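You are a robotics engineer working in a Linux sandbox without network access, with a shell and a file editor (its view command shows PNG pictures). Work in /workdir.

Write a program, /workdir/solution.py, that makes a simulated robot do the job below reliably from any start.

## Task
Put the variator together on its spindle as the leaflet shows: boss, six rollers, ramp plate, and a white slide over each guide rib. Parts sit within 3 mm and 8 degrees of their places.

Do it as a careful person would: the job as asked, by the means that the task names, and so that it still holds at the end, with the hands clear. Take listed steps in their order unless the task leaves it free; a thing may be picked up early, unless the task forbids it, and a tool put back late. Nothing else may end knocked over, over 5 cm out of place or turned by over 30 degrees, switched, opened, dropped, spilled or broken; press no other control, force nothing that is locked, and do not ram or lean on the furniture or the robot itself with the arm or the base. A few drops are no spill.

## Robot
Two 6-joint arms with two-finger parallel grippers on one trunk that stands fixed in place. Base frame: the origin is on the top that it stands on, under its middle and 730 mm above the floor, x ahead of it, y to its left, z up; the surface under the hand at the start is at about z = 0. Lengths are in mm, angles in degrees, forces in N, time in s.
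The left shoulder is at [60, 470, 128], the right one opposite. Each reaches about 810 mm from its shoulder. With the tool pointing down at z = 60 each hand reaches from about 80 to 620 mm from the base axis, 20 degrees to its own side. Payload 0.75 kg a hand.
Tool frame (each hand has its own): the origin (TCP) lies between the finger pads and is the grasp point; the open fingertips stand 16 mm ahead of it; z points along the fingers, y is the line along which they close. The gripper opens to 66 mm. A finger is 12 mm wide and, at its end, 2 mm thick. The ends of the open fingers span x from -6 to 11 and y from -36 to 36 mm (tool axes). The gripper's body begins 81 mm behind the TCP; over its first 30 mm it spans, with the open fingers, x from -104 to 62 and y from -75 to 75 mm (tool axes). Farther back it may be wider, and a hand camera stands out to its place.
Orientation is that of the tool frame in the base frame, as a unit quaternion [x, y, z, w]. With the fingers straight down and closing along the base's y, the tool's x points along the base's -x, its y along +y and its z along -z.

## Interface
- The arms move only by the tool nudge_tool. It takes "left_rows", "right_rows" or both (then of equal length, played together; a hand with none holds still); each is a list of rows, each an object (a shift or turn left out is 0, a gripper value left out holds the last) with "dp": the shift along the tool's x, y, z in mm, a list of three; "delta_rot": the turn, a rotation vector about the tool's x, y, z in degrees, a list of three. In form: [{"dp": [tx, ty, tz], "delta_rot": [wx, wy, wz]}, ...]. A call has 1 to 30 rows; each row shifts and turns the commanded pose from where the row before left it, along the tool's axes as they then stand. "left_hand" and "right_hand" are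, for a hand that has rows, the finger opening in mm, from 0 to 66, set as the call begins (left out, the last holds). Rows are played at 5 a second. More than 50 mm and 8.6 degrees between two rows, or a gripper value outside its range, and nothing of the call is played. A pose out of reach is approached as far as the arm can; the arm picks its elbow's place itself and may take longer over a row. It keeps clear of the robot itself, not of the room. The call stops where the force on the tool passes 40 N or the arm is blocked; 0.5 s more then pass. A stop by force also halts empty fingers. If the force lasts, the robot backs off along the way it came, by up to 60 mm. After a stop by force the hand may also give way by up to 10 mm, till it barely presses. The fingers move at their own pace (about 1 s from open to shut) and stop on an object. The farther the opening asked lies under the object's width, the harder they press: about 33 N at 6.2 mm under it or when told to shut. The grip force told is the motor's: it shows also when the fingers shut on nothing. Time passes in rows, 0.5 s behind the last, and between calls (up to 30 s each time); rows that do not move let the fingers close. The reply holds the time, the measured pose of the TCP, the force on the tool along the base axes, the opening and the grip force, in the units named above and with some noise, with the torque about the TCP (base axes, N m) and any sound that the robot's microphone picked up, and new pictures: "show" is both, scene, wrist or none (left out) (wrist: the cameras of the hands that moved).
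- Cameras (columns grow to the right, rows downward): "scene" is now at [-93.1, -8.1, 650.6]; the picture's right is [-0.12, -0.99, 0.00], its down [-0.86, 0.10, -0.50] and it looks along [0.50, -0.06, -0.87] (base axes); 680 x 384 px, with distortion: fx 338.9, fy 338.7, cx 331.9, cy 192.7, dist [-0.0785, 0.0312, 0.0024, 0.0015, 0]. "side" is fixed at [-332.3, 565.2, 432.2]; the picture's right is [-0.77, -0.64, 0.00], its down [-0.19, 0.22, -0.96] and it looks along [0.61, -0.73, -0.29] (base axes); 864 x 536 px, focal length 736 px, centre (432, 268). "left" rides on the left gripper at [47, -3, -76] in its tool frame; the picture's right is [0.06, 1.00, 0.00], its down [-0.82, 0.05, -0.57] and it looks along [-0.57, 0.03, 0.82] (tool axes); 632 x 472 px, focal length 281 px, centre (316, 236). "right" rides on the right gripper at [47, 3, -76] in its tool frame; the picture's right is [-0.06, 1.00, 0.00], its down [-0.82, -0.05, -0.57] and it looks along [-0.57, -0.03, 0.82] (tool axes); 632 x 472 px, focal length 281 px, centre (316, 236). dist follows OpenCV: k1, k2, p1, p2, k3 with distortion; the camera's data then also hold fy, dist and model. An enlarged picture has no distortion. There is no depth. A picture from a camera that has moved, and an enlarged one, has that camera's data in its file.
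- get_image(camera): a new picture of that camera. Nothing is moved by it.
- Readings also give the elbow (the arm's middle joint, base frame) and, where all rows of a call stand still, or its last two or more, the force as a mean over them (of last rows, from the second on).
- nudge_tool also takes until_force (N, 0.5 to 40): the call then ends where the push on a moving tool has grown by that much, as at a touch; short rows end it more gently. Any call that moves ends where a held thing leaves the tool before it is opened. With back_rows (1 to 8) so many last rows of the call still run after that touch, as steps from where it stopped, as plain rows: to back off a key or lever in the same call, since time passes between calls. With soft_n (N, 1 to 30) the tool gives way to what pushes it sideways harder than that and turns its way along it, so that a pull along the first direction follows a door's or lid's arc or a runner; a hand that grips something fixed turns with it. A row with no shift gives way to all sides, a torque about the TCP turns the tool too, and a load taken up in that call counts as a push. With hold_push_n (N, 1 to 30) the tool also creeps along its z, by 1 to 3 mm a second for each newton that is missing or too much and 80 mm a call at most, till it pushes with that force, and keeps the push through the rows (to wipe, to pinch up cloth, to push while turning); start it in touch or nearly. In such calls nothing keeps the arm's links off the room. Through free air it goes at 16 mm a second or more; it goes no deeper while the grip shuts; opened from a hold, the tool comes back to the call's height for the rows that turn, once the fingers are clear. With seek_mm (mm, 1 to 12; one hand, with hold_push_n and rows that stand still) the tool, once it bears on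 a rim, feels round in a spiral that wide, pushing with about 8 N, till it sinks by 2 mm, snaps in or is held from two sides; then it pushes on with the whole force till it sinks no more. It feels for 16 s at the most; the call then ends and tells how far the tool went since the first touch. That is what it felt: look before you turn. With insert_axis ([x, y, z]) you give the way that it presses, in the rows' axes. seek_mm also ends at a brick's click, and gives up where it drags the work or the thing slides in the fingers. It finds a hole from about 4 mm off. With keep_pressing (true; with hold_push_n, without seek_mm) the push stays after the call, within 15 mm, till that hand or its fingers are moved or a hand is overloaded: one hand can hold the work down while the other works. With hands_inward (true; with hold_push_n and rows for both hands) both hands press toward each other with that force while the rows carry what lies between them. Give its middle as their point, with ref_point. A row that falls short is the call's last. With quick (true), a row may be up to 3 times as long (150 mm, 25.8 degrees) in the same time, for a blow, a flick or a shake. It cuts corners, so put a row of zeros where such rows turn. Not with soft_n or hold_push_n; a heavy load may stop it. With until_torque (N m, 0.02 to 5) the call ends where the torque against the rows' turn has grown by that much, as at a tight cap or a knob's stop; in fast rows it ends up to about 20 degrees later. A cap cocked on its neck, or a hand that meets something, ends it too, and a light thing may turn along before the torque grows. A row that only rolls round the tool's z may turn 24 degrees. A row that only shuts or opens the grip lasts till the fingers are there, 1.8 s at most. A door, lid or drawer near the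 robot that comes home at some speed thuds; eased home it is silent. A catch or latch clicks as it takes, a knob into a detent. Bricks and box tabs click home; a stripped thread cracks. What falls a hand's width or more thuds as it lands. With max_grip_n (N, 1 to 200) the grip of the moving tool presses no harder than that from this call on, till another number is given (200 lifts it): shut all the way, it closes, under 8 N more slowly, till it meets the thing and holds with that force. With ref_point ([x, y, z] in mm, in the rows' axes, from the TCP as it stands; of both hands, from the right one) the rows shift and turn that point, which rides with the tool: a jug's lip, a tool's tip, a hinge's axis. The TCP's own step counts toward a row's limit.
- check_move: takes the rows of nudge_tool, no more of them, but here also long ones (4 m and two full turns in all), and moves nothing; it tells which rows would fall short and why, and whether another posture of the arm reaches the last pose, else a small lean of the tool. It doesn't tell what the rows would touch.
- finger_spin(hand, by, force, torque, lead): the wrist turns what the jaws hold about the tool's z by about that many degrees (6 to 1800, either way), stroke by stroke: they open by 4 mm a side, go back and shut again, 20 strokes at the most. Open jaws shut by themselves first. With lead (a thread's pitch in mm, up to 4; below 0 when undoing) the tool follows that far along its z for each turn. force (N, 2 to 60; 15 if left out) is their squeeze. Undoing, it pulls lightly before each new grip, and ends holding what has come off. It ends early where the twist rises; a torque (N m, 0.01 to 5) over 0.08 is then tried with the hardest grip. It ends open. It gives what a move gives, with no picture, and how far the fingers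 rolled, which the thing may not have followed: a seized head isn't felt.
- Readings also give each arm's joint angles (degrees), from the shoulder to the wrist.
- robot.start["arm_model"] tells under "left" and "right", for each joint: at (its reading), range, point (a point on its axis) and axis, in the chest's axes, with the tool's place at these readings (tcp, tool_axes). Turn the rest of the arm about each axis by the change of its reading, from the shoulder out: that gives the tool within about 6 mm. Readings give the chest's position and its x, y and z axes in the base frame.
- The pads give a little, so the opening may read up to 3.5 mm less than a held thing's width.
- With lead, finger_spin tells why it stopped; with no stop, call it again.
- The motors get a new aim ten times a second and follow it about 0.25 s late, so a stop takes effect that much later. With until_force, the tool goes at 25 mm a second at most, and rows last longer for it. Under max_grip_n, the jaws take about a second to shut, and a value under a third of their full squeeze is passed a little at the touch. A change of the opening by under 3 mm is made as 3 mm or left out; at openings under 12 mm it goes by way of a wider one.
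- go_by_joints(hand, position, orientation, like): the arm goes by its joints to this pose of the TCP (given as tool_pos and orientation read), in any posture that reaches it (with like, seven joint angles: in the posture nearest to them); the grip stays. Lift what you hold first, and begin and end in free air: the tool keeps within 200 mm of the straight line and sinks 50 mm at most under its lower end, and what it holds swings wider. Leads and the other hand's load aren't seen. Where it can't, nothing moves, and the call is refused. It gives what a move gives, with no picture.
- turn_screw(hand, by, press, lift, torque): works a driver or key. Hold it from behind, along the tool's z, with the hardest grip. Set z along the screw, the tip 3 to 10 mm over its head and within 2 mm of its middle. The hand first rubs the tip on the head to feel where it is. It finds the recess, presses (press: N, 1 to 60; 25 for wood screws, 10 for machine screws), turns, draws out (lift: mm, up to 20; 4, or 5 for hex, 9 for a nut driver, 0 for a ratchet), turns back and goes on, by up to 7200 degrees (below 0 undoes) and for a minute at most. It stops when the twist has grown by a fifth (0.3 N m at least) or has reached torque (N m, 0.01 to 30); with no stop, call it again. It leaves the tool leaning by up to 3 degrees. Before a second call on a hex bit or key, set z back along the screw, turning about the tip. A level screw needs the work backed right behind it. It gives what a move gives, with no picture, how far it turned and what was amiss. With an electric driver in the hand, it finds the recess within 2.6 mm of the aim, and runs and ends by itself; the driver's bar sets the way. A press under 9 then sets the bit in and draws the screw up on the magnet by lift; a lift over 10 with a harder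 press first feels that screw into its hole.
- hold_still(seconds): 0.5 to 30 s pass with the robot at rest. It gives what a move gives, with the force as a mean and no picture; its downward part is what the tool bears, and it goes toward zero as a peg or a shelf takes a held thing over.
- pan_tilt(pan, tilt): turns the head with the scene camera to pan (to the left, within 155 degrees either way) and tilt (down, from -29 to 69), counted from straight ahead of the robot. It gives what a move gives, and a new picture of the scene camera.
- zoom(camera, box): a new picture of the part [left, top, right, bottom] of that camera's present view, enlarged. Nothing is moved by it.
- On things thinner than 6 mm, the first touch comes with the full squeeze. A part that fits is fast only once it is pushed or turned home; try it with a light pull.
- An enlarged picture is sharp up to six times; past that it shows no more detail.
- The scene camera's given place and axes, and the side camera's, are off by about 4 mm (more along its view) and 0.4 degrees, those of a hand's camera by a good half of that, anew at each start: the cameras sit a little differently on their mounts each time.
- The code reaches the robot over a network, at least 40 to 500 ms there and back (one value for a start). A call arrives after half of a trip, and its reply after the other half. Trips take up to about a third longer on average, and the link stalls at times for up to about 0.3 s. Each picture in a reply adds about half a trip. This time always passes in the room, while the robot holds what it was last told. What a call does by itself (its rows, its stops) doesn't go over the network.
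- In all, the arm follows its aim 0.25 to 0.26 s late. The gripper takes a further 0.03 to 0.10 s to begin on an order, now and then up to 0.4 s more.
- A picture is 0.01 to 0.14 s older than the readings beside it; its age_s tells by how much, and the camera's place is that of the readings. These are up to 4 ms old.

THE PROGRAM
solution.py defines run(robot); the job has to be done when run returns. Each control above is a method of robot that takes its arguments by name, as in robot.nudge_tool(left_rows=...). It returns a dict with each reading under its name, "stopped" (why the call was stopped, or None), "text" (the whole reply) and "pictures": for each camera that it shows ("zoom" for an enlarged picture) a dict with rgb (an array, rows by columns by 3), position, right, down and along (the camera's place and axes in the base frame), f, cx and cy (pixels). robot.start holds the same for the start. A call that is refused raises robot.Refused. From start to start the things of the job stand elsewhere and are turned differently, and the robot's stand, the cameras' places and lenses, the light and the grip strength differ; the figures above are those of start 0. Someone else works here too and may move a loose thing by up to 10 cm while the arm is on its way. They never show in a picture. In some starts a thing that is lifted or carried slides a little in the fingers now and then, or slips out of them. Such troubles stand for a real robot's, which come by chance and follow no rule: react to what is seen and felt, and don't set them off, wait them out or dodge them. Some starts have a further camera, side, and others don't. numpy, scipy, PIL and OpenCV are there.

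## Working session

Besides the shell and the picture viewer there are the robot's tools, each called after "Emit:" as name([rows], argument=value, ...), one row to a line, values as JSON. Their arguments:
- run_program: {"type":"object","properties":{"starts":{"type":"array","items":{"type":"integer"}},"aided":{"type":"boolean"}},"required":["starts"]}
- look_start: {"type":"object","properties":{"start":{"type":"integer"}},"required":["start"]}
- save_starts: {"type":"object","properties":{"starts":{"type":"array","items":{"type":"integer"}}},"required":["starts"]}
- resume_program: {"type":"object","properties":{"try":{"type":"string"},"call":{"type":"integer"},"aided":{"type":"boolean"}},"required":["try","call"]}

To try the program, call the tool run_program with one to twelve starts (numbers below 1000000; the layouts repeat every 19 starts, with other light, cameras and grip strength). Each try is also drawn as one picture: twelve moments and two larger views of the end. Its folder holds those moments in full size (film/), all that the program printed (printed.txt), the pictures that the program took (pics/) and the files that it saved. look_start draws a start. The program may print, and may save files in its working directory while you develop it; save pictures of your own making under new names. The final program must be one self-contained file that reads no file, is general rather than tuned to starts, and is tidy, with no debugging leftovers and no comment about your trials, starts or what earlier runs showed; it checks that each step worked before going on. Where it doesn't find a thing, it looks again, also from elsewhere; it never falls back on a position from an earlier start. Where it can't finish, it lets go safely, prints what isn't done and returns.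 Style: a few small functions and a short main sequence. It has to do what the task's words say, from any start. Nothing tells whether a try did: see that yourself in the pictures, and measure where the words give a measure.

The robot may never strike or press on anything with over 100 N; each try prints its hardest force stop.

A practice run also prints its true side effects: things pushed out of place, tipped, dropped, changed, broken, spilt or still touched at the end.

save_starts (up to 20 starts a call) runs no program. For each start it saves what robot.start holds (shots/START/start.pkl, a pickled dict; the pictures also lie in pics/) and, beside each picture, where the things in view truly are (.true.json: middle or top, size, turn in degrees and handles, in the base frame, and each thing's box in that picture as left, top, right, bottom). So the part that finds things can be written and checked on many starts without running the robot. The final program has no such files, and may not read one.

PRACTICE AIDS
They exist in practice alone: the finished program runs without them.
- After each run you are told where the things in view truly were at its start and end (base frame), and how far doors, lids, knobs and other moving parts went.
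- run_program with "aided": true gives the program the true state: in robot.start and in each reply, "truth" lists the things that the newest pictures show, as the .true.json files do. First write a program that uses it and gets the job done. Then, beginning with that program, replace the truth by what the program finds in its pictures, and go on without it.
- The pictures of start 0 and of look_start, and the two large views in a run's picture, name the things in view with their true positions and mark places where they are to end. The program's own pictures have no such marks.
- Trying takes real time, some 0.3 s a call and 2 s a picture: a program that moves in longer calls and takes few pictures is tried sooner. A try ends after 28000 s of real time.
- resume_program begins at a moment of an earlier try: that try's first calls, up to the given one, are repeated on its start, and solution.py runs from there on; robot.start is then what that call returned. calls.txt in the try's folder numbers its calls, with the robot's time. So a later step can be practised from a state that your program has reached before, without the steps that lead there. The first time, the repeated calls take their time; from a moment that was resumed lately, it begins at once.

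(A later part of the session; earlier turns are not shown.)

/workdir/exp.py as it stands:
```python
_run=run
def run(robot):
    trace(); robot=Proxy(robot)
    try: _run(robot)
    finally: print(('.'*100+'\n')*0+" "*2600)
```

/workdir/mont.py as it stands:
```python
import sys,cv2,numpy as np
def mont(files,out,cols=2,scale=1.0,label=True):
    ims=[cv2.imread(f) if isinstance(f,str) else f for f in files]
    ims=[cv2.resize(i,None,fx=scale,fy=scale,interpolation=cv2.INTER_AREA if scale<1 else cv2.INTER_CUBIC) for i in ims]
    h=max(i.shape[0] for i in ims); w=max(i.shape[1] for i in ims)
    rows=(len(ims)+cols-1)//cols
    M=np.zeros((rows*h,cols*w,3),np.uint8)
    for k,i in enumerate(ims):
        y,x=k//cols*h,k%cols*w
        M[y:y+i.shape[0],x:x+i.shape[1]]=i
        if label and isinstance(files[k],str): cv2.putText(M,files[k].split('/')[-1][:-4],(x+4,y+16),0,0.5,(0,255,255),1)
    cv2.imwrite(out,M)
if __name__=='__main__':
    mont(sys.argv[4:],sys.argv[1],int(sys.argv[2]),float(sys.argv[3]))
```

Emit:
run_program(starts=[2,4,6,8,12])

```text
start 2: the program ran to its end; ended at 963 s after 599 calls; force stops 0; side effects: none; picture: runs/049_start2/film.png
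truly, at the start (base frame, mm): variator boss middle [374.0, -209.0, 19.0], turned 41.0 degrees; ramp plate middle [174.0, -210.0, 7.0], turned -173.0 degrees; roller weight middle [264.0, -23.0, 9.0], turned 132.0 degrees; roller weight middle [232.0, 56.0, 9.0], turned 81.0 degrees; roller weight middle [428.0, -70.0, 9.0], turned 94.0 degrees; roller weight middle [432.0, -153.0, 9.0], turned 136.0 degrees; roller weight middle [425.0, -20.0, 9.0], turned -75.0 degrees; roller weight middle [390.0, -281.0, 9.0], turned 129.0 degrees; plate slide middle [439.0, 28.0, 8.0], turned -155.0 degrees; plate slide middle [367.0, 57.0, 8.0], turned -116.0 degrees; plate slide middle [330.0, 58.0, 8.0], turned -40.0 degrees; new float middle [272.0, 135.0, 11.0], turned -90.0 degrees; roller holder middle [292.0, -245.0, 5.0], turned -90.0 degrees; cracked float middle [427.0, 230.0, 11.0], turned -90.0 degrees; leaflet middle [614.0, -214.0, 133.0], turned -89.0 degrees; bowl nut middle [327.0, 365.0, 7.0], turned -90.0 degrees
truly, at the end (base frame, mm): variator boss middle [337.0, -70.0, 39.0], turned 135.0 degrees; ramp plate middle [336.0, -70.0, 65.0], turned 30.0 degrees; roller weight middle [363.0, -70.0, 43.0], turned 180.0 degrees; roller weight middle [350.0, -48.0, 43.0], turned 60.0 degrees; roller weight middle [324.0, -92.0, 43.0], turned 58.0 degrees; roller weight middle [325.0, -48.0, 43.0], turned 120.0 degrees; roller weight middle [312.0, -70.0, 43.0], turned 180.0 degrees; roller weight middle [350.0, -92.0, 43.0], turned -59.0 degrees; plate slide middle [439.0, 28.0, 8.0], turned -155.0 degrees; plate slide middle [367.0, 57.0, 8.0], turned -116.0 degrees; plate slide middle [330.0, 58.0, 8.0], turned -40.0 degrees; roller holder middle [292.0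, -245.0, 5.0], turned -90.0 degrees; new float middle [272.0, 135.0, 11.0], turned -90.0 degrees; float bowl middle [282.0, 430.0, 22.0], turned -90.0 degrees; jet baffle middle [267.0, 360.0, 5.0], turned -90.0 degrees; bowl nut middle [327.0, 365.0, 7.0], turned -90.0 degrees

start 4: the program ran to its end; ended at 740 s after 496 calls; force stops 0; side effects: none; picture: runs/049_start4/film.png
truly, at the start (base frame, mm): variator boss middle [226.0, 56.0, 19.0], turned 77.0 degrees; ramp plate middle [419.0, -219.0, 7.0], turned -9.0 degrees; roller weight middle [261.0, -20.0, 9.0], turned -49.0 degrees; roller weight middle [445.0, 6.0, 9.0], turned 50.0 degrees; roller weight middle [422.0, -115.0, 9.0], turned 135.0 degrees; roller weight middle [383.0, -140.0, 9.0], turned 178.0 degrees; roller weight middle [450.0, -49.0, 9.0], turned -17.0 degrees; roller weight middle [162.0, -374.0, 9.0], turned -105.0 degrees; plate slide middle [159.0, -52.0, 8.0], turned -19.0 degrees; plate slide middle [154.0, -116.0, 8.0], turned -130.0 degrees; plate slide middle [377.0, 143.0, 8.0], turned 7.0 degrees; new float middle [272.0, 135.0, 11.0], turned -90.0 degrees; roller holder middle [292.0, -245.0, 5.0], turned -90.0 degrees; cracked float middle [427.0, 230.0, 11.0], turned -90.0 degrees; bowl nut middle [327.0, 365.0, 7.0], turned -90.0 degrees; leaflet middle [619.0, -245.0, 133.0], turned -90.0 degrees
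truly, at the end (base frame, mm): variator boss middle [337.0, -70.0, 39.0], turned 42.0 degrees; ramp plate middle [458.0, -146.0, 7.0], turned -167.0 degrees; roller weight middle [362.0, -70.0, 43.0], turned 0.0 degrees; roller weight middle [325.0, -48.0, 43.0], turned -60.0 degrees; roller weight middle [325.0, -92.0, 43.0], turned -121.0 degrees; roller weight middle [312.0, -70.0, 43.0], turned 1.0 degrees; roller weight middle [350.0, -49.0, 43.0], turned 60.0 degrees; roller weight middle [350.0, -93.0, 43.0], turned 120.0 degrees; plate slide middle [159.0, -52.0, 8.0], turned -19.0 degrees; plate slide middle [154.0, -116.0, 8.0], turned -130.0 degrees; plate slide middle [377.0, 143.0, 8.0], turned 7.0 degrees; leaflet middle [619.0, -245.0, 133.0], turned -90.0 degrees; roller holder middle [292.0, -245.0, 5.0], turned -90.0 degrees; float bowl middle [282.0, 430.0, 22.0], turned -90.0 degrees; jet baffle middle [267.0, 360.0, 5.0], turned -90.0 degrees; bowl nut middle [327.0, 365.0, 7.0], turned -90.0 degrees

start 6: the program ran to its end; ended at 871 s after 613 calls; force stops 0; side effects: none; picture: runs/049_start6/film.png
truly, at the start (base frame, mm): variator boss middle [139.0, -248.0, 19.0], turned -97.0 degrees; ramp plate middle [371.0, -290.0, 7.0], turned 11.0 degrees; roller weight middle [131.0, -308.0, 9.0], turned -127.0 degrees; roller weight middle [358.0, 98.0, 9.0], turned 132.0 degrees; roller weight middle [327.0, -152.0, 9.0], turned 35.0 degrees; roller weight middle [325.0, 55.0, 9.0], turned 70.0 degrees; roller weight middle [161.0, -119.0, 9.0], turned -51.0 degrees; roller weight middle [347.0, 3.0, 9.0], turned 50.0 degrees; plate slide middle [276.0, 40.0, 8.0], turned 176.0 degrees; plate slide middle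 [311.0, 192.0, 8.0], turned -161.0 degrees; plate slide middle [372.0, -124.0, 8.0], turned -46.0 degrees; rocker carrier middle [345.0, 532.0, 21.0], turned -90.0 degrees; scrap tray middle [362.0, 370.0, 12.0], turned -90.0 degrees; float bowl middle [232.0, 430.0, 22.0], turned -90.0 degrees; bowl nut middle [277.0, 365.0, 7.0], turned -90.0 degrees; jet baffle middle [217.0, 360.0, 5.0], turned -90.0 degrees
truly, at the end (base frame, mm): variator boss middle [287.0, -70.0, 39.0], turned 30.0 degrees; ramp plate middle [334.0, -137.0, 37.0], turned 40.0 degrees; roller weight middle [300.0, -47.0, 43.0], turned -120.0 degrees; roller weight middle [275.0, -92.0, 43.0], turned 60.0 degrees; roller weight middle [300.0, -91.0, 43.0], turned -60.0 degrees; roller weight middle [274.0, -48.0, 43.0], turned -60.0 degrees; roller weight middle [261.0, -70.0, 43.0], turned 0.0 degrees; roller weight middle [312.0, -70.0, 43.0], turned 0.0 degrees; plate slide middle [276.0, 40.0, 8.0], turned 176.0 degrees; plate slide middle [311.0, 192.0, 8.0], turned -161.0 degrees; plate slide middle [359.0, 9.0, 8.0], turned 139.0 degrees; float bowl middle [232.0, 430.0, 22.0], turned -90.0 degrees; bowl nut middle [277.0, 365.0, 7.0], turned -90.0 degrees; jet baffle middle [217.0, 360.0, 5.0], turned -90.0 degrees; scrap tray middle [362.0, 370.0, 12.0], turned -90.0 degrees; rocker carrier middle [345.0, 532.0, 21.0], turned -90.0 degrees

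start 8: the program ran to its end; ended at 979 s after 610 calls; force stops 0; side effects: none; picture: runs/049_start8/film.png
truly, at the start (base frame, mm): variator boss middle [209.0, -87.0, 19.0], turned -76.0 degrees; ramp plate middle [424.0, -298.0, 7.0], turned 136.0 degrees; roller weight middle [417.0, -90.0, 9.0], turned -117.0 degrees; roller weight middle [402.0, 46.0, 9.0], turned 102.0 degrees; roller weight middle [227.0, -28.0, 9.0], turned 132.0 degrees; roller weight middle [460.0, -114.0, 9.0], turned -178.0 degrees; roller weight middle [459.0, -64.0, 9.0], turned 150.0 degrees; roller weight middle [163.0, -164.0, 9.0], turned 48.0 degrees; plate slide middle [402.0, -163.0, 8.0], turned -16.0 degrees; plate slide middle [327.0, 106.0, 8.0], turned -123.0 degrees; plate slide middle [343.0, 53.0, 8.0], turned 145.0 degrees; roller holder middle [292.0, -245.0, 5.0], turned -90.0 degrees; new float middle [272.0, 135.0, 11.0], turned -90.0 degrees; cracked float middle [427.0, 230.0, 11.0], turned -90.0 degrees; leaflet middle [620.0, -215.0, 133.0], turned -87.0 degrees; leaflet middle [621.0, 260.0, 133.0], turned -90.0 degrees
truly, at the end (base frame, mm): variator boss middle [337.0, -70.0, 39.0], turned -16.0 degrees; ramp plate middle [403.0, -218.0, 8.0], turned -162.0 degrees; roller weight middle [325.0, -92.0, 43.0], turned -120.0 degrees; roller weight middle [350.0, -91.0, 43.0], turned -59.0 degrees; roller weight middle [362.0, -70.0, 43.0], turned 180.0 degrees; roller weight middle [350.0, -48.0, 43.0], turned 59.0 degrees; roller weight middle [311.0, -70.0, 43.0], turned 179.0 degrees; roller weight middle [324.0, -48.0, 43.0], turned 120.0 degrees; plate slide middle [388.0, -192.0, 8.0], turned -49.0 degrees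; plate slide middle [327.0, 106.0, 8.0], turned -123.0 degrees; plate slide middle [343.0, 53.0, 8.0], turned 145.0 degrees; float bowl middle [282.0, 430.0, 22.0], turned -90.0 degrees; bowl nut middle [327.0, 365.0, 7.0], turned -90.0 degrees; jet baffle middle [267.0, 360.0, 5.0], turned -90.0 degrees; scrap tray middle [412.0, 370.0, 12.0], turned -90.0 degrees; roller holder middle [292.0, -245.0, 5.0], turned -90.0 degrees

start 12: the program ran to its end; ended at 896 s after 550 calls; force stops 0; side effects: none; picture: runs/049_start12/film.png
truly, at the start (base frame, mm): variator boss middle [407.0, -94.0, 19.0], turned -109.0 degrees; ramp plate middle [386.0, -246.0, 7.0], turned 103.0 degrees; roller weight middle [336.0, 28.0, 9.0], turned 78.0 degrees; roller weight middle [358.0, -401.0, 7.0], turned -167.0 degrees; roller weight middle [213.0, -82.0, 9.0], turned -73.0 degrees; roller weight middle [366.0, -150.0, 9.0], turned 139.0 degrees; roller weight middle [113.0, 25.0, 9.0], turned -162.0 degrees; roller weight middle [117.0, -327.0, 9.0], turned -67.0 degrees; plate slide middle [327.0, 123.0, 8.0], turned -161.0 degrees; plate slide middle [136.0, -242.0, 8.0], turned 136.0 degrees; plate slide middle [172.0, -52.0, 8.0], turned 171.0 degrees; new float middle [222.0, 135.0, 11.0], turned -90.0 degrees; cracked float middle [377.0, 230.0, 11.0], turned -90.0 degrees; roller holder middle [242.0, -245.0, 5.0], turned -90.0 degrees; leaflet middle [567.0, -237.0, 133.0], turned -91.0 degrees; leaflet middle [571.0, 260.0, 133.0], turned -90.0 degrees
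truly, at the end (base frame, mm): variator boss middle [287.0, -70.0, 39.0], turned 159.0 degrees; ramp plate middle [224.0, -16.0, 43.0], turned 142.0 degrees; roller weight middle [274.0, -48.0, 43.0], turned -61.0 degrees; roller weight middle [274.0, -93.0, 43.0], turned -121.0 degrees; roller weight middle [300.0, -92.0, 43.0], turned -59.0 degrees; roller weight middle [262.0, -70.0, 43.0], turned 180.0 degrees; roller weight middle [312.0, -70.0, 43.0], turned 180.0 degrees; roller weight middle [300.0, -47.0, 43.0], turned -121.0 degrees; plate slide middle [327.0, 123.0, 8.0], turned -161.0 degrees; plate slide middle [136.0, -242.0, 8.0], turned 136.0 degrees; plate slide middle [172.0, -52.0, 8.0], turned 171.0 degrees; bowl nut middle [277.0, 365.0, 7.0], turned -90.0 degrees; scrap tray middle [362.0, 370.0, 12.0], turned -90.0 degrees; roller holder middle [242.0, -245.0, 5.0], turned -90.0 degrees; cracked float middle [377.0, 230.0, 11.0], turned -90.0 degrees; leaflet middle [567.0, -237.0, 133.0], turned -91.0 degrees
```

```bash
cd /workdir; for d in runs/049*; do echo "== $d"; grep -E "Setback|Not fitted|Traceback|Error|DROP|PLAN (boss|ramp)|ASTRAY|END" $d/printed.txt | grep -v "on purpose" | cut -c1-150 | head -22; done
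```

```text
== runs/049_start12
  75.3 PLAN boss [408. -99.  19.] rest 0  right yaw 180 lean 0 w 24 cost 1.0 -> seat 0 [289. -76.  39.] lean 0 cost 6.7
 101.3 DROP boss [-1. -1. 62.]
Setback: the roller is not where it was
 531.3 PLAN ramp plate [ 388. -252.    0.] rest 0  right yaw 105 lean 0 w 28 cost 1.9 -> seat 0 [289. -76.  58.] lean 0 cost 1.4
 553.9 DROP ramp plate [-0.  0. 60.]
 573.8 PLAN ramp plate [288. -76.  58.] rest 0 ASTRAY right yaw 150 lean 0 w 28 cost 1.4 -> seat None [155.  35.   0.] lean 0 cost 1.4
 622.1 PLAN ramp plate [155.  35.  -0.] rest 0  right yaw -45 lean 0 w 28 cost 1.4 -> seat 0 [289. -76.  58.] lean 0 cost 1.3
 651.5 DROP ramp plate [-16.  39.  66.]
Setback: no ramp plate is seen that can be taken
Setback: no ramp plate is seen that can be taken
Setback: no ramp plate is seen that can be taken
Setback: no ramp plate is seen that can be taken
Setback: no ramp plate is seen that can be taken
Setback: no ramp plate is seen that can be taken
END ramp plate
== runs/049_start2
  64.5 PLAN boss [ 369. -210.   19.] rest 0  right yaw 45 lean 0 w 24 cost 1.4 -> seat 0 [333. -71.  39.] lean 0 cost 6.6
  84.8 DROP boss [ -8. -34.  59.]
Setback: no boss is seen that can be taken
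 170.7 PLAN boss [351. -98.  57.] rest 1 ASTRAY right yaw 45 lean 10 w 24 cost 3.2 -> seat None [140.  20.  12.] lean 10 cost 1.7
 218.7 PLAN boss [142.  20.  12.] rest 1  left yaw -150 lean 45 w 24 cost 7.3 -> seat None [140.  20.  19.] lean -45 cost 4.7
 262.6 PLAN boss [140.  21.  19.] rest 0  right yaw -45 lean 0 w 24 cost 0.9 -> seat 0 [333. -71.  39.] lean 0 cost 6.6
Setback: the boss is not seen in the fingers
 343.4 PLAN boss [141.  19.  19.] rest 0  right yaw -45 lean 0 w 24 cost 0.9 -> seat 0 [333. -71.  39.] lean 0 cost 6.6
 708.4 PLAN ramp plate [ 169. -211.    0.] rest 0  right yaw 75 lean -10 w 28 cost 3.5 -> seat 0 [333. -71.  58.] lean -10 cost 2.2
 728.8 DROP ramp plate [-71. -10.  65.]
 751.2 PLAN ramp plate [ 227. -106.    0.] rest 0  right yaw 60 lean 0 w 28 cost 1.6 -> seat 0 [333. -71.  58.] lean 0 cost 1.1
 773.0 DROP ramp plate [-1. -1. 36.]
 796.3 PLAN ramp plate [333. -71.  58.] rest 0 ASTRAY right yaw 135 lean 0 w 28 cost 1.1 -> seat None [170.  35.   0.] lean 0 cost 1.4
 851.7 PLAN ramp plate [170.  35.   0.] rest 0  right yaw -45 lean 0 w 28 cost 1.4 -> seat 0 [333. -71.  58.] lean 0 cost 1.3
Setback: the ramp plate is not seen in the fingers
 917.0 PLAN ramp plate [170.  35.   0.] rest 0  right yaw -45 lean 0 w 28 cost 1.4 -> seat 0 [333. -71.  58.] lean 0 cost 1.3
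END slide
== runs/049_start4
  66.5 PLAN boss [220.  59.  19.] rest 0  left yaw -75 lean 0 w 24 cost 0.9 -> seat None [185.  35.  19.] lean 0 cost 0.9
  99.3 PLAN boss [185.  36.  19.] rest 0  right yaw -60 lean 0 w 24 cost 1.0 -> seat 0 [332. -66.  39.] lean 0 cost 6.6
 126.2 DROP boss [-61. 124.  61.]
 141.6 PLAN boss [216.  10.  19.] rest 0  right yaw -60 lean 0 w 24 cost 0.9 -> seat 0 [332. -66.  39.] lean 0 cost 6.6
 563.8 PLAN ramp plate [ 415. -214.    0.] rest 0  right yaw 105 lean 0 w 28 cost 1.6 -> seat 0 [332. -66.  58.] lean 0 cost 1.3
 582.3 DROP ramp plate [ -2. -25.  62.]
 599.9 PLAN ramp plate [ 463. -144.    0.] rest 0  right yaw 165 lean 0 w 28 cost 1.4 -> seat 0 [332. -66.  58.] lean 0 cost 1.3
Setback: the ramp plate is not where it was
 615.7 PLAN ramp plate [ 463. -144.    0.] rest 0  right yaw 150 lean 0 w 28 cost 1.4 -> seat 0 [332. -66.  58.] lean 0 cost 1.4
Setback: the ramp plate is not where it was
 631.0 PLAN ramp plate [ 463. -144.    0.] rest 0  right yaw 180 lean 0 w 28 cost 1.5 -> seat 0 [332. -66.  58.] lean 0 cost 1.3
Setback: the ramp plate is not where it was
 647.8 PLAN ramp plate [ 463. -144.    0.] rest 0  right yaw -90 lean 0 w 28 cost 1.6 -> seat 0 [332. -66.  58.] lean 0 cost 1.4
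Setback: the ramp plate is not where it was
 661.3 PLAN ramp plate [ 463. -144.    0.] rest 0  right yaw 90 lean 0 w 28 cost 2.1 -> seat 0 [332. -66.  58.] lean 0 cost 1.3
Setback: the ramp plate is not where it was
 674.1 PLAN ramp plate [ 463. -144.    0.] rest 0  right yaw -105 lean -10 w 28 cost 2.4 -> seat 0 [332. -66.  58.] lean -10 cost 2.3
Setback: the fingers do not get down to the ramp plate
 718.1 PLAN ramp plate [ 463. -144.    0.] rest 0  right yaw 60 lean 10 w 28 cost 2.4 -> seat 0 [332. -66.  58.] lean 10 cost 2.4
Setback: the ramp plate is not where it was
 729.0 PLAN ramp plate [ 463. -144.    0.] rest 0  right yaw -165 lean 0 w 28 cost 3.5 -> seat 0 [332. -66.  58.] lean 0 cost 1.3
Setback: the ramp plate is not where it was
== runs/049_start6
  64.4 PLAN boss [ 138. -255.   19.] rest 0  right yaw 75 lean -20 w 24 cost 3.7 -> seat None [ 110. -190.   19.] lean -20 cost 2.8
  99.7 PLAN boss [ 109. -190.   19.] rest 0  right yaw 75 lean -10 w 24 cost 2.9 -> seat None [155.  20.  19.] lean -10 cost 1.6
 136.2 PLAN boss [155.  20.  19.] rest 0  right yaw -45 lean 0 w 24 cost 1.0 -> seat 0 [287. -77.  39.] lean 0 cost 6.7
 156.3 DROP boss [-43.  90.  60.]
 171.9 PLAN boss [205. -21.  19.] rest 0  right yaw -45 lean 0 w 24 cost 0.8 -> seat 0 [287. -77.  39.] lean 0 cost 6.7
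 546.6 PLAN ramp plate [ 371. -298.    0.] rest 0  right yaw 90 lean 0 w 28 cost 2.3 -> seat 0 [287. -77.  58.] lean 0 cost 1.4
 564.1 DROP ramp plate [ -9. -43.  63.]
Setback: no ramp plate is seen that can be taken
Setback: no ramp plate is seen that can be taken
Setback: no ramp plate is seen that can be taken
Setback: no ramp plate is seen that can be taken
Setback: no ramp plate is seen that can be taken
Setback: no ramp plate is seen that can be taken
Setback: no ramp plate is seen that can be taken
Setback: no ramp plate is seen that can be taken
END ramp plate
== runs/049_start8
  71.9 PLAN boss [195. -86.  19.] rest 0  right yaw 75 lean 0 w 24 cost 1.2 -> seat 0 [323. -69.  39.] lean 0 cost 6.6
  94.5 DROP boss [-104.   47.   60.]
 117.6 PLAN boss [210. -79.  19.] rest 0  right yaw 75 lean 0 w 24 cost 1.1 -> seat 0 [323. -69.  39.] lean 0 cost 6.6
 636.5 PLAN ramp plate [ 409. -297.    0.] rest 0  right yaw 30 lean 0 w 28 cost 1.9 -> seat 0 [323. -69.  58.] lean 0 cost 1.3
 656.6 DROP ramp plate [-11. -60.  64.]
Setback: no ramp plate is seen that can be taken
Setback: no ramp plate is seen that can be taken
Setback: no ramp plate is seen that can be taken
Setback: no ramp plate is seen that can be taken
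Setback: no ramp plate is seen that can be taken
Setback: no ramp plate is seen that can be taken
Setback: no ramp plate is seen that can be taken
Setback: no ramp plate is seen that can be taken
END ramp plate
```

```bash
cd /workdir && for f in runs/03*/printed.txt runs/04*/printed.txt; do grep -E "^ *[0-9.]+ +(PLAN|!!|  bad|bad)" $f | grep -B1 -A1 -E "left the tool|no longer in|not seen in the" | grep -E "PLAN|!!|bad" | awk -v f=$f '/!!/ {if($0 ~ /left the tool|no longer in|not seen in the/) print substr(f,6,14), substr(p,1,22), "|", substr($0,1,110)} /PLAN/ {p=$0}'; done; cat held.py; python3 held.py runs/042* runs/039* runs/041* | cut -c1-200 | head -40
```

```text
030_start3/pri  383.7 PLAN roller [ 4 |  421.5   !! advance the right arm was stopped (stopped in row 6 (right hand): the held thing left the tool; th
034_start11/pr   57.7 PLAN boss [394. |   76.0   !! approach the left arm was stopped (stopped in row 6 (left hand): the held thing left the tool; the
034_start11/pr 1355.1 PLAN ramp plate | 1371.4   !! advance the right arm was stopped (stopped in row 7 (right hand): the held thing left the tool; th
034_start11/pr 1524.7 PLAN ramp plate | 1538.6   !! advance the right arm was stopped (stopped in row 4 (right hand): the held thing left the tool; th
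039_start3/pri  354.0 PLAN roller [ 4 |  373.7   !! advance the right arm was stopped (stopped (right hand): the held thing left the tool; the command
039_start3/pri  589.8 PLAN ramp plate |  605.4   !! advance the right arm was stopped (stopped in row 5 (right hand): the held thing left the tool; th
046_start4/pri  132.7 PLAN boss [217. |  148.6   !! advance the right arm was stopped (stopped in row 5 (right hand): the held thing left the tool; th
049_start2/pri  262.6 PLAN boss [140. |  304.2   !! sight_held the boss is not seen in the fingers
049_start2/pri  851.7 PLAN ramp plate |  875.4   !! sight_held the ramp plate is not seen in the fingers
import sys,re,glob,numpy as np
for d in sys.argv[1:]:
    kind=''; out=[]
    for l in open(d+'/printed.txt'):
        if 'PLAN' in l: kind=l.split()[2]
        m=re.search(r'sight_held # (\d+) (\S+) gap \[(.*?)\]',l)
        if m:
            g=np.array(m[3].split(),float)
            if np.abs(g[:3]).max()>1.5 or np.abs(g[3:]).max()>1.5 or float(m[2])<.4: out.append(f'{kind}#{m[1]} {m[2]} {g.round(1)}')
    print(d,*out,sep='\n   ')
runs/042_start100
   boss#12 0.56 [ 0.  -0.1  1.6  0.1 -0.3 -0. ]
   ramp#38 0.59 [ 0.2 -0.   0.6  0.3  0.5 59.6]
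runs/042_start101
   ramp#44 0.60 [ 0.1 -0.1  0.1  0.1  0.4 60.4]
runs/042_start102
   ramp#44 0.56 [-0.1  0.4 -0.7 -0.1  0.4 60.3]
   slide#55 0.66 [-0.5  0.2  0.9 -1.1 -1.9  0.1]
runs/042_start103
   boss#12 0.46 [-0.   0.5  1.9 -1.3 -0.4  0. ]
   roller#18 0.39 [-0.1 -0.2  0.4  0.  -0.  -0. ]
   ramp#50 0.51 [-0.   0.4 -1.   0.4  0.4 60.6]
   ramp#57 0.59 [ 0.4 -0.2  1.3  0.7  0.5 59.9]
   slide#83 0.56 [-0.3 -0.2  1.8  0.1 -0.1 -0.2]
   slide#87 0.58 [-0.4  0.1  0.2 -0.9 -1.6 -0.5]
runs/042_start104
   ramp#40 0.63 [ 0.3  0.1  0.2  0.1  0.3 59.4]
runs/042_start105
   ramp#46 0.59 [ 0.1  0.1  0.   0.2  0.6 60.2]
   slide#61 0.55 [ 0.  -0.1 -0.3 -0.7 -1.6 -0.6]
runs/042_start106
   roller#27 0.59 [-0.2  0.1 -1.5  0.   0.  -0.2]
   ramp#42 0.57 [ 0.   0.2 -0.9  0.2  0.5 63.1]
   slide#59 0.58 [-0.   0.5 -1.7  1.1  0.  -0.2]
runs/042_start107
   ramp#41 0.58 [ 0.5  0.2  0.7  0.1  0.4 59.7]
runs/042_start108
   boss#12 0.55 [-0.1  0.7  2.1 -0.6 -0.1  0. ]
   ramp#39 0.63 [ 0.6  0.6  0.2  0.2  0.3 60.4]
   ramp#63 0.62 [ 0.2  0.2  0.4  0.3  0.3 63.3]
runs/042_start11
   boss#14 0.55 [ 0.2 -0.2 -0.4 -0.1 -1.6  0. ]
   ramp#40 0.42 [-0.3 -0.  -2.1  0.3  1.1 61.3]
   slide#45 0.64 [ 0.   0.4 -1.8  0.8 -0.   0. ]
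   slide#53 0.67 [ 0.3 -0.1 -0.1 -1.  -1.6 -0.3]
runs/042_start13
   boss#12 0.45 [ 0.1  0.1  0.6  1.8  0.5 -0. ]
   ramp#38 0.61 [ 0.3  0.4 -0.5  0.3  0.3 59.6]
   ramp#45 0.57 [ 0.2  0.3 -0.1  0.3  0.2 60. ]
   slide#53 0.61 [ 0.1  0.2 -2.1 -1.1 -1.8 -0.2]
```

```bash
cd /workdir && grep -B4 -A6 "!! sight_held" runs/049_start2/printed.txt | cut -c1-170; ls runs/049_start2/*bad*; python3 mont.py v/a.png 2 1 runs/049_start2/*held_bad*
```

```text
 289.1   sight_held # 50 0.46 gap [-0.01  0.1  -0.93 -0.53 -2.22  0.01] [   3.18   -0.1    28.86  -68.07 -164.33    1.28]
 289.1   pulley_error # 51 0.75 gap [-0.02  0.23 -0.01  0.    0.    0.04]
 295.2    approach True [ 0.11  0.04 -1.37]
 301.6    sink False [ 0.93 -0.64 15.36] [-2.  -3.3 14.5]
 304.2   !! sight_held the boss is not seen in the fingers
 304.2   bad # 52 0.20 [-0.96  0.24  0.35 -0.07 -0.6   0.04]
Setback: the boss is not seen in the fingers
 317.3    approach True [-0.79  0.03  2.68]
 319.9    sink True [ 0.35 -0.3  -1.18] [-1.2 -4.5 -0.8]
 334.4   pulley_error # 53 0.75 gap [ 0.14 -0.1  -0.01  0.    0.    0.01]
 340.8   pulley_error # 54 0.74 gap [-0.16  0.16  0.02  0.01  0.    0.01]
--
 851.7   recognise ramp plate 0.86 [170.  35.   0.] rest 0
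 851.7 PLAN ramp plate [170.  35.   0.] rest 0  right yaw -45 lean 0 w 28 cost 1.4 -> seat 0 [333. -71.  58.] lean 0 cost 1.3
 860.0   sight_part # 91 0.73 gap [ 0.7  -0.02  0.47  0.33  0.36 -0.03]
 865.5    approach True [ 0.45  0.5  -0.  ]
 875.4   !! sight_held the ramp plate is not seen in the fingers
 875.4   bad # 92 0.26 [-0.68 -0.14 -1.72  0.42 -1.72 61.67]
Setback: the ramp plate is not seen in the fingers
 889.0    approach True [-0.26  0.69  1.38]
 892.0    sink False [0.21 0.3  4.61] [-0.3 -1.8 12.3]
 907.5   pulley_error # 93 0.77 gap [ 0.15  0.01 -0.   -0.    0.    0.03]
 913.9   pulley_error # 94 0.75 gap [0.04 0.19 0.01 0.   0.01 0.02]
runs/049_start2/052_sight_held_bad.jpg
runs/049_start2/092_sight_held_bad.jpg
```

View /workdir/v/a.png

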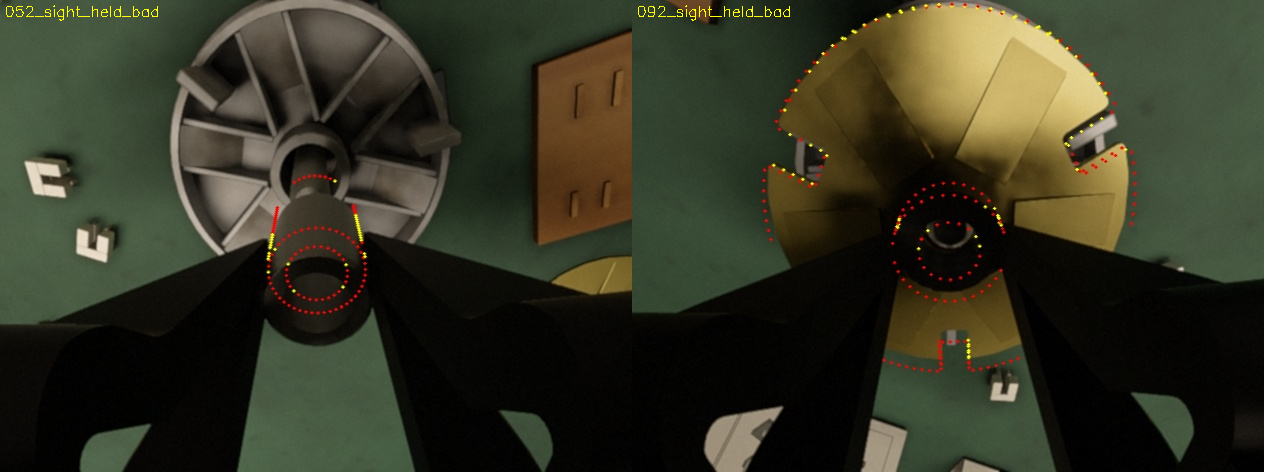

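```bash
cd /workdir && cat build.sh && wc -l src/*
```

```text
#!/bin/bash
# build.sh final | build.sh exp.py [state.pkl]
cd /workdir
cat src/*.py dev.py > lib.py
if [ "$1" = final ]; then cat src/*.py > solution.py; else cat lib.py $1 > solution.py; fi
[ -n "$2" ] && echo "STATE='$(base64 -w0 $2)'" >> solution.py
python3 -c "import solution"
  116 src/a_geometry.py
  245 src/b_vision.py
  153 src/c_models.py
  174 src/d_arm.py
  158 src/e_survey.py
  120 src/f_plan.py
  239 src/g_bench.py
  133 src/h_skills.py
   96 src/i_main.py
 1434 total
```

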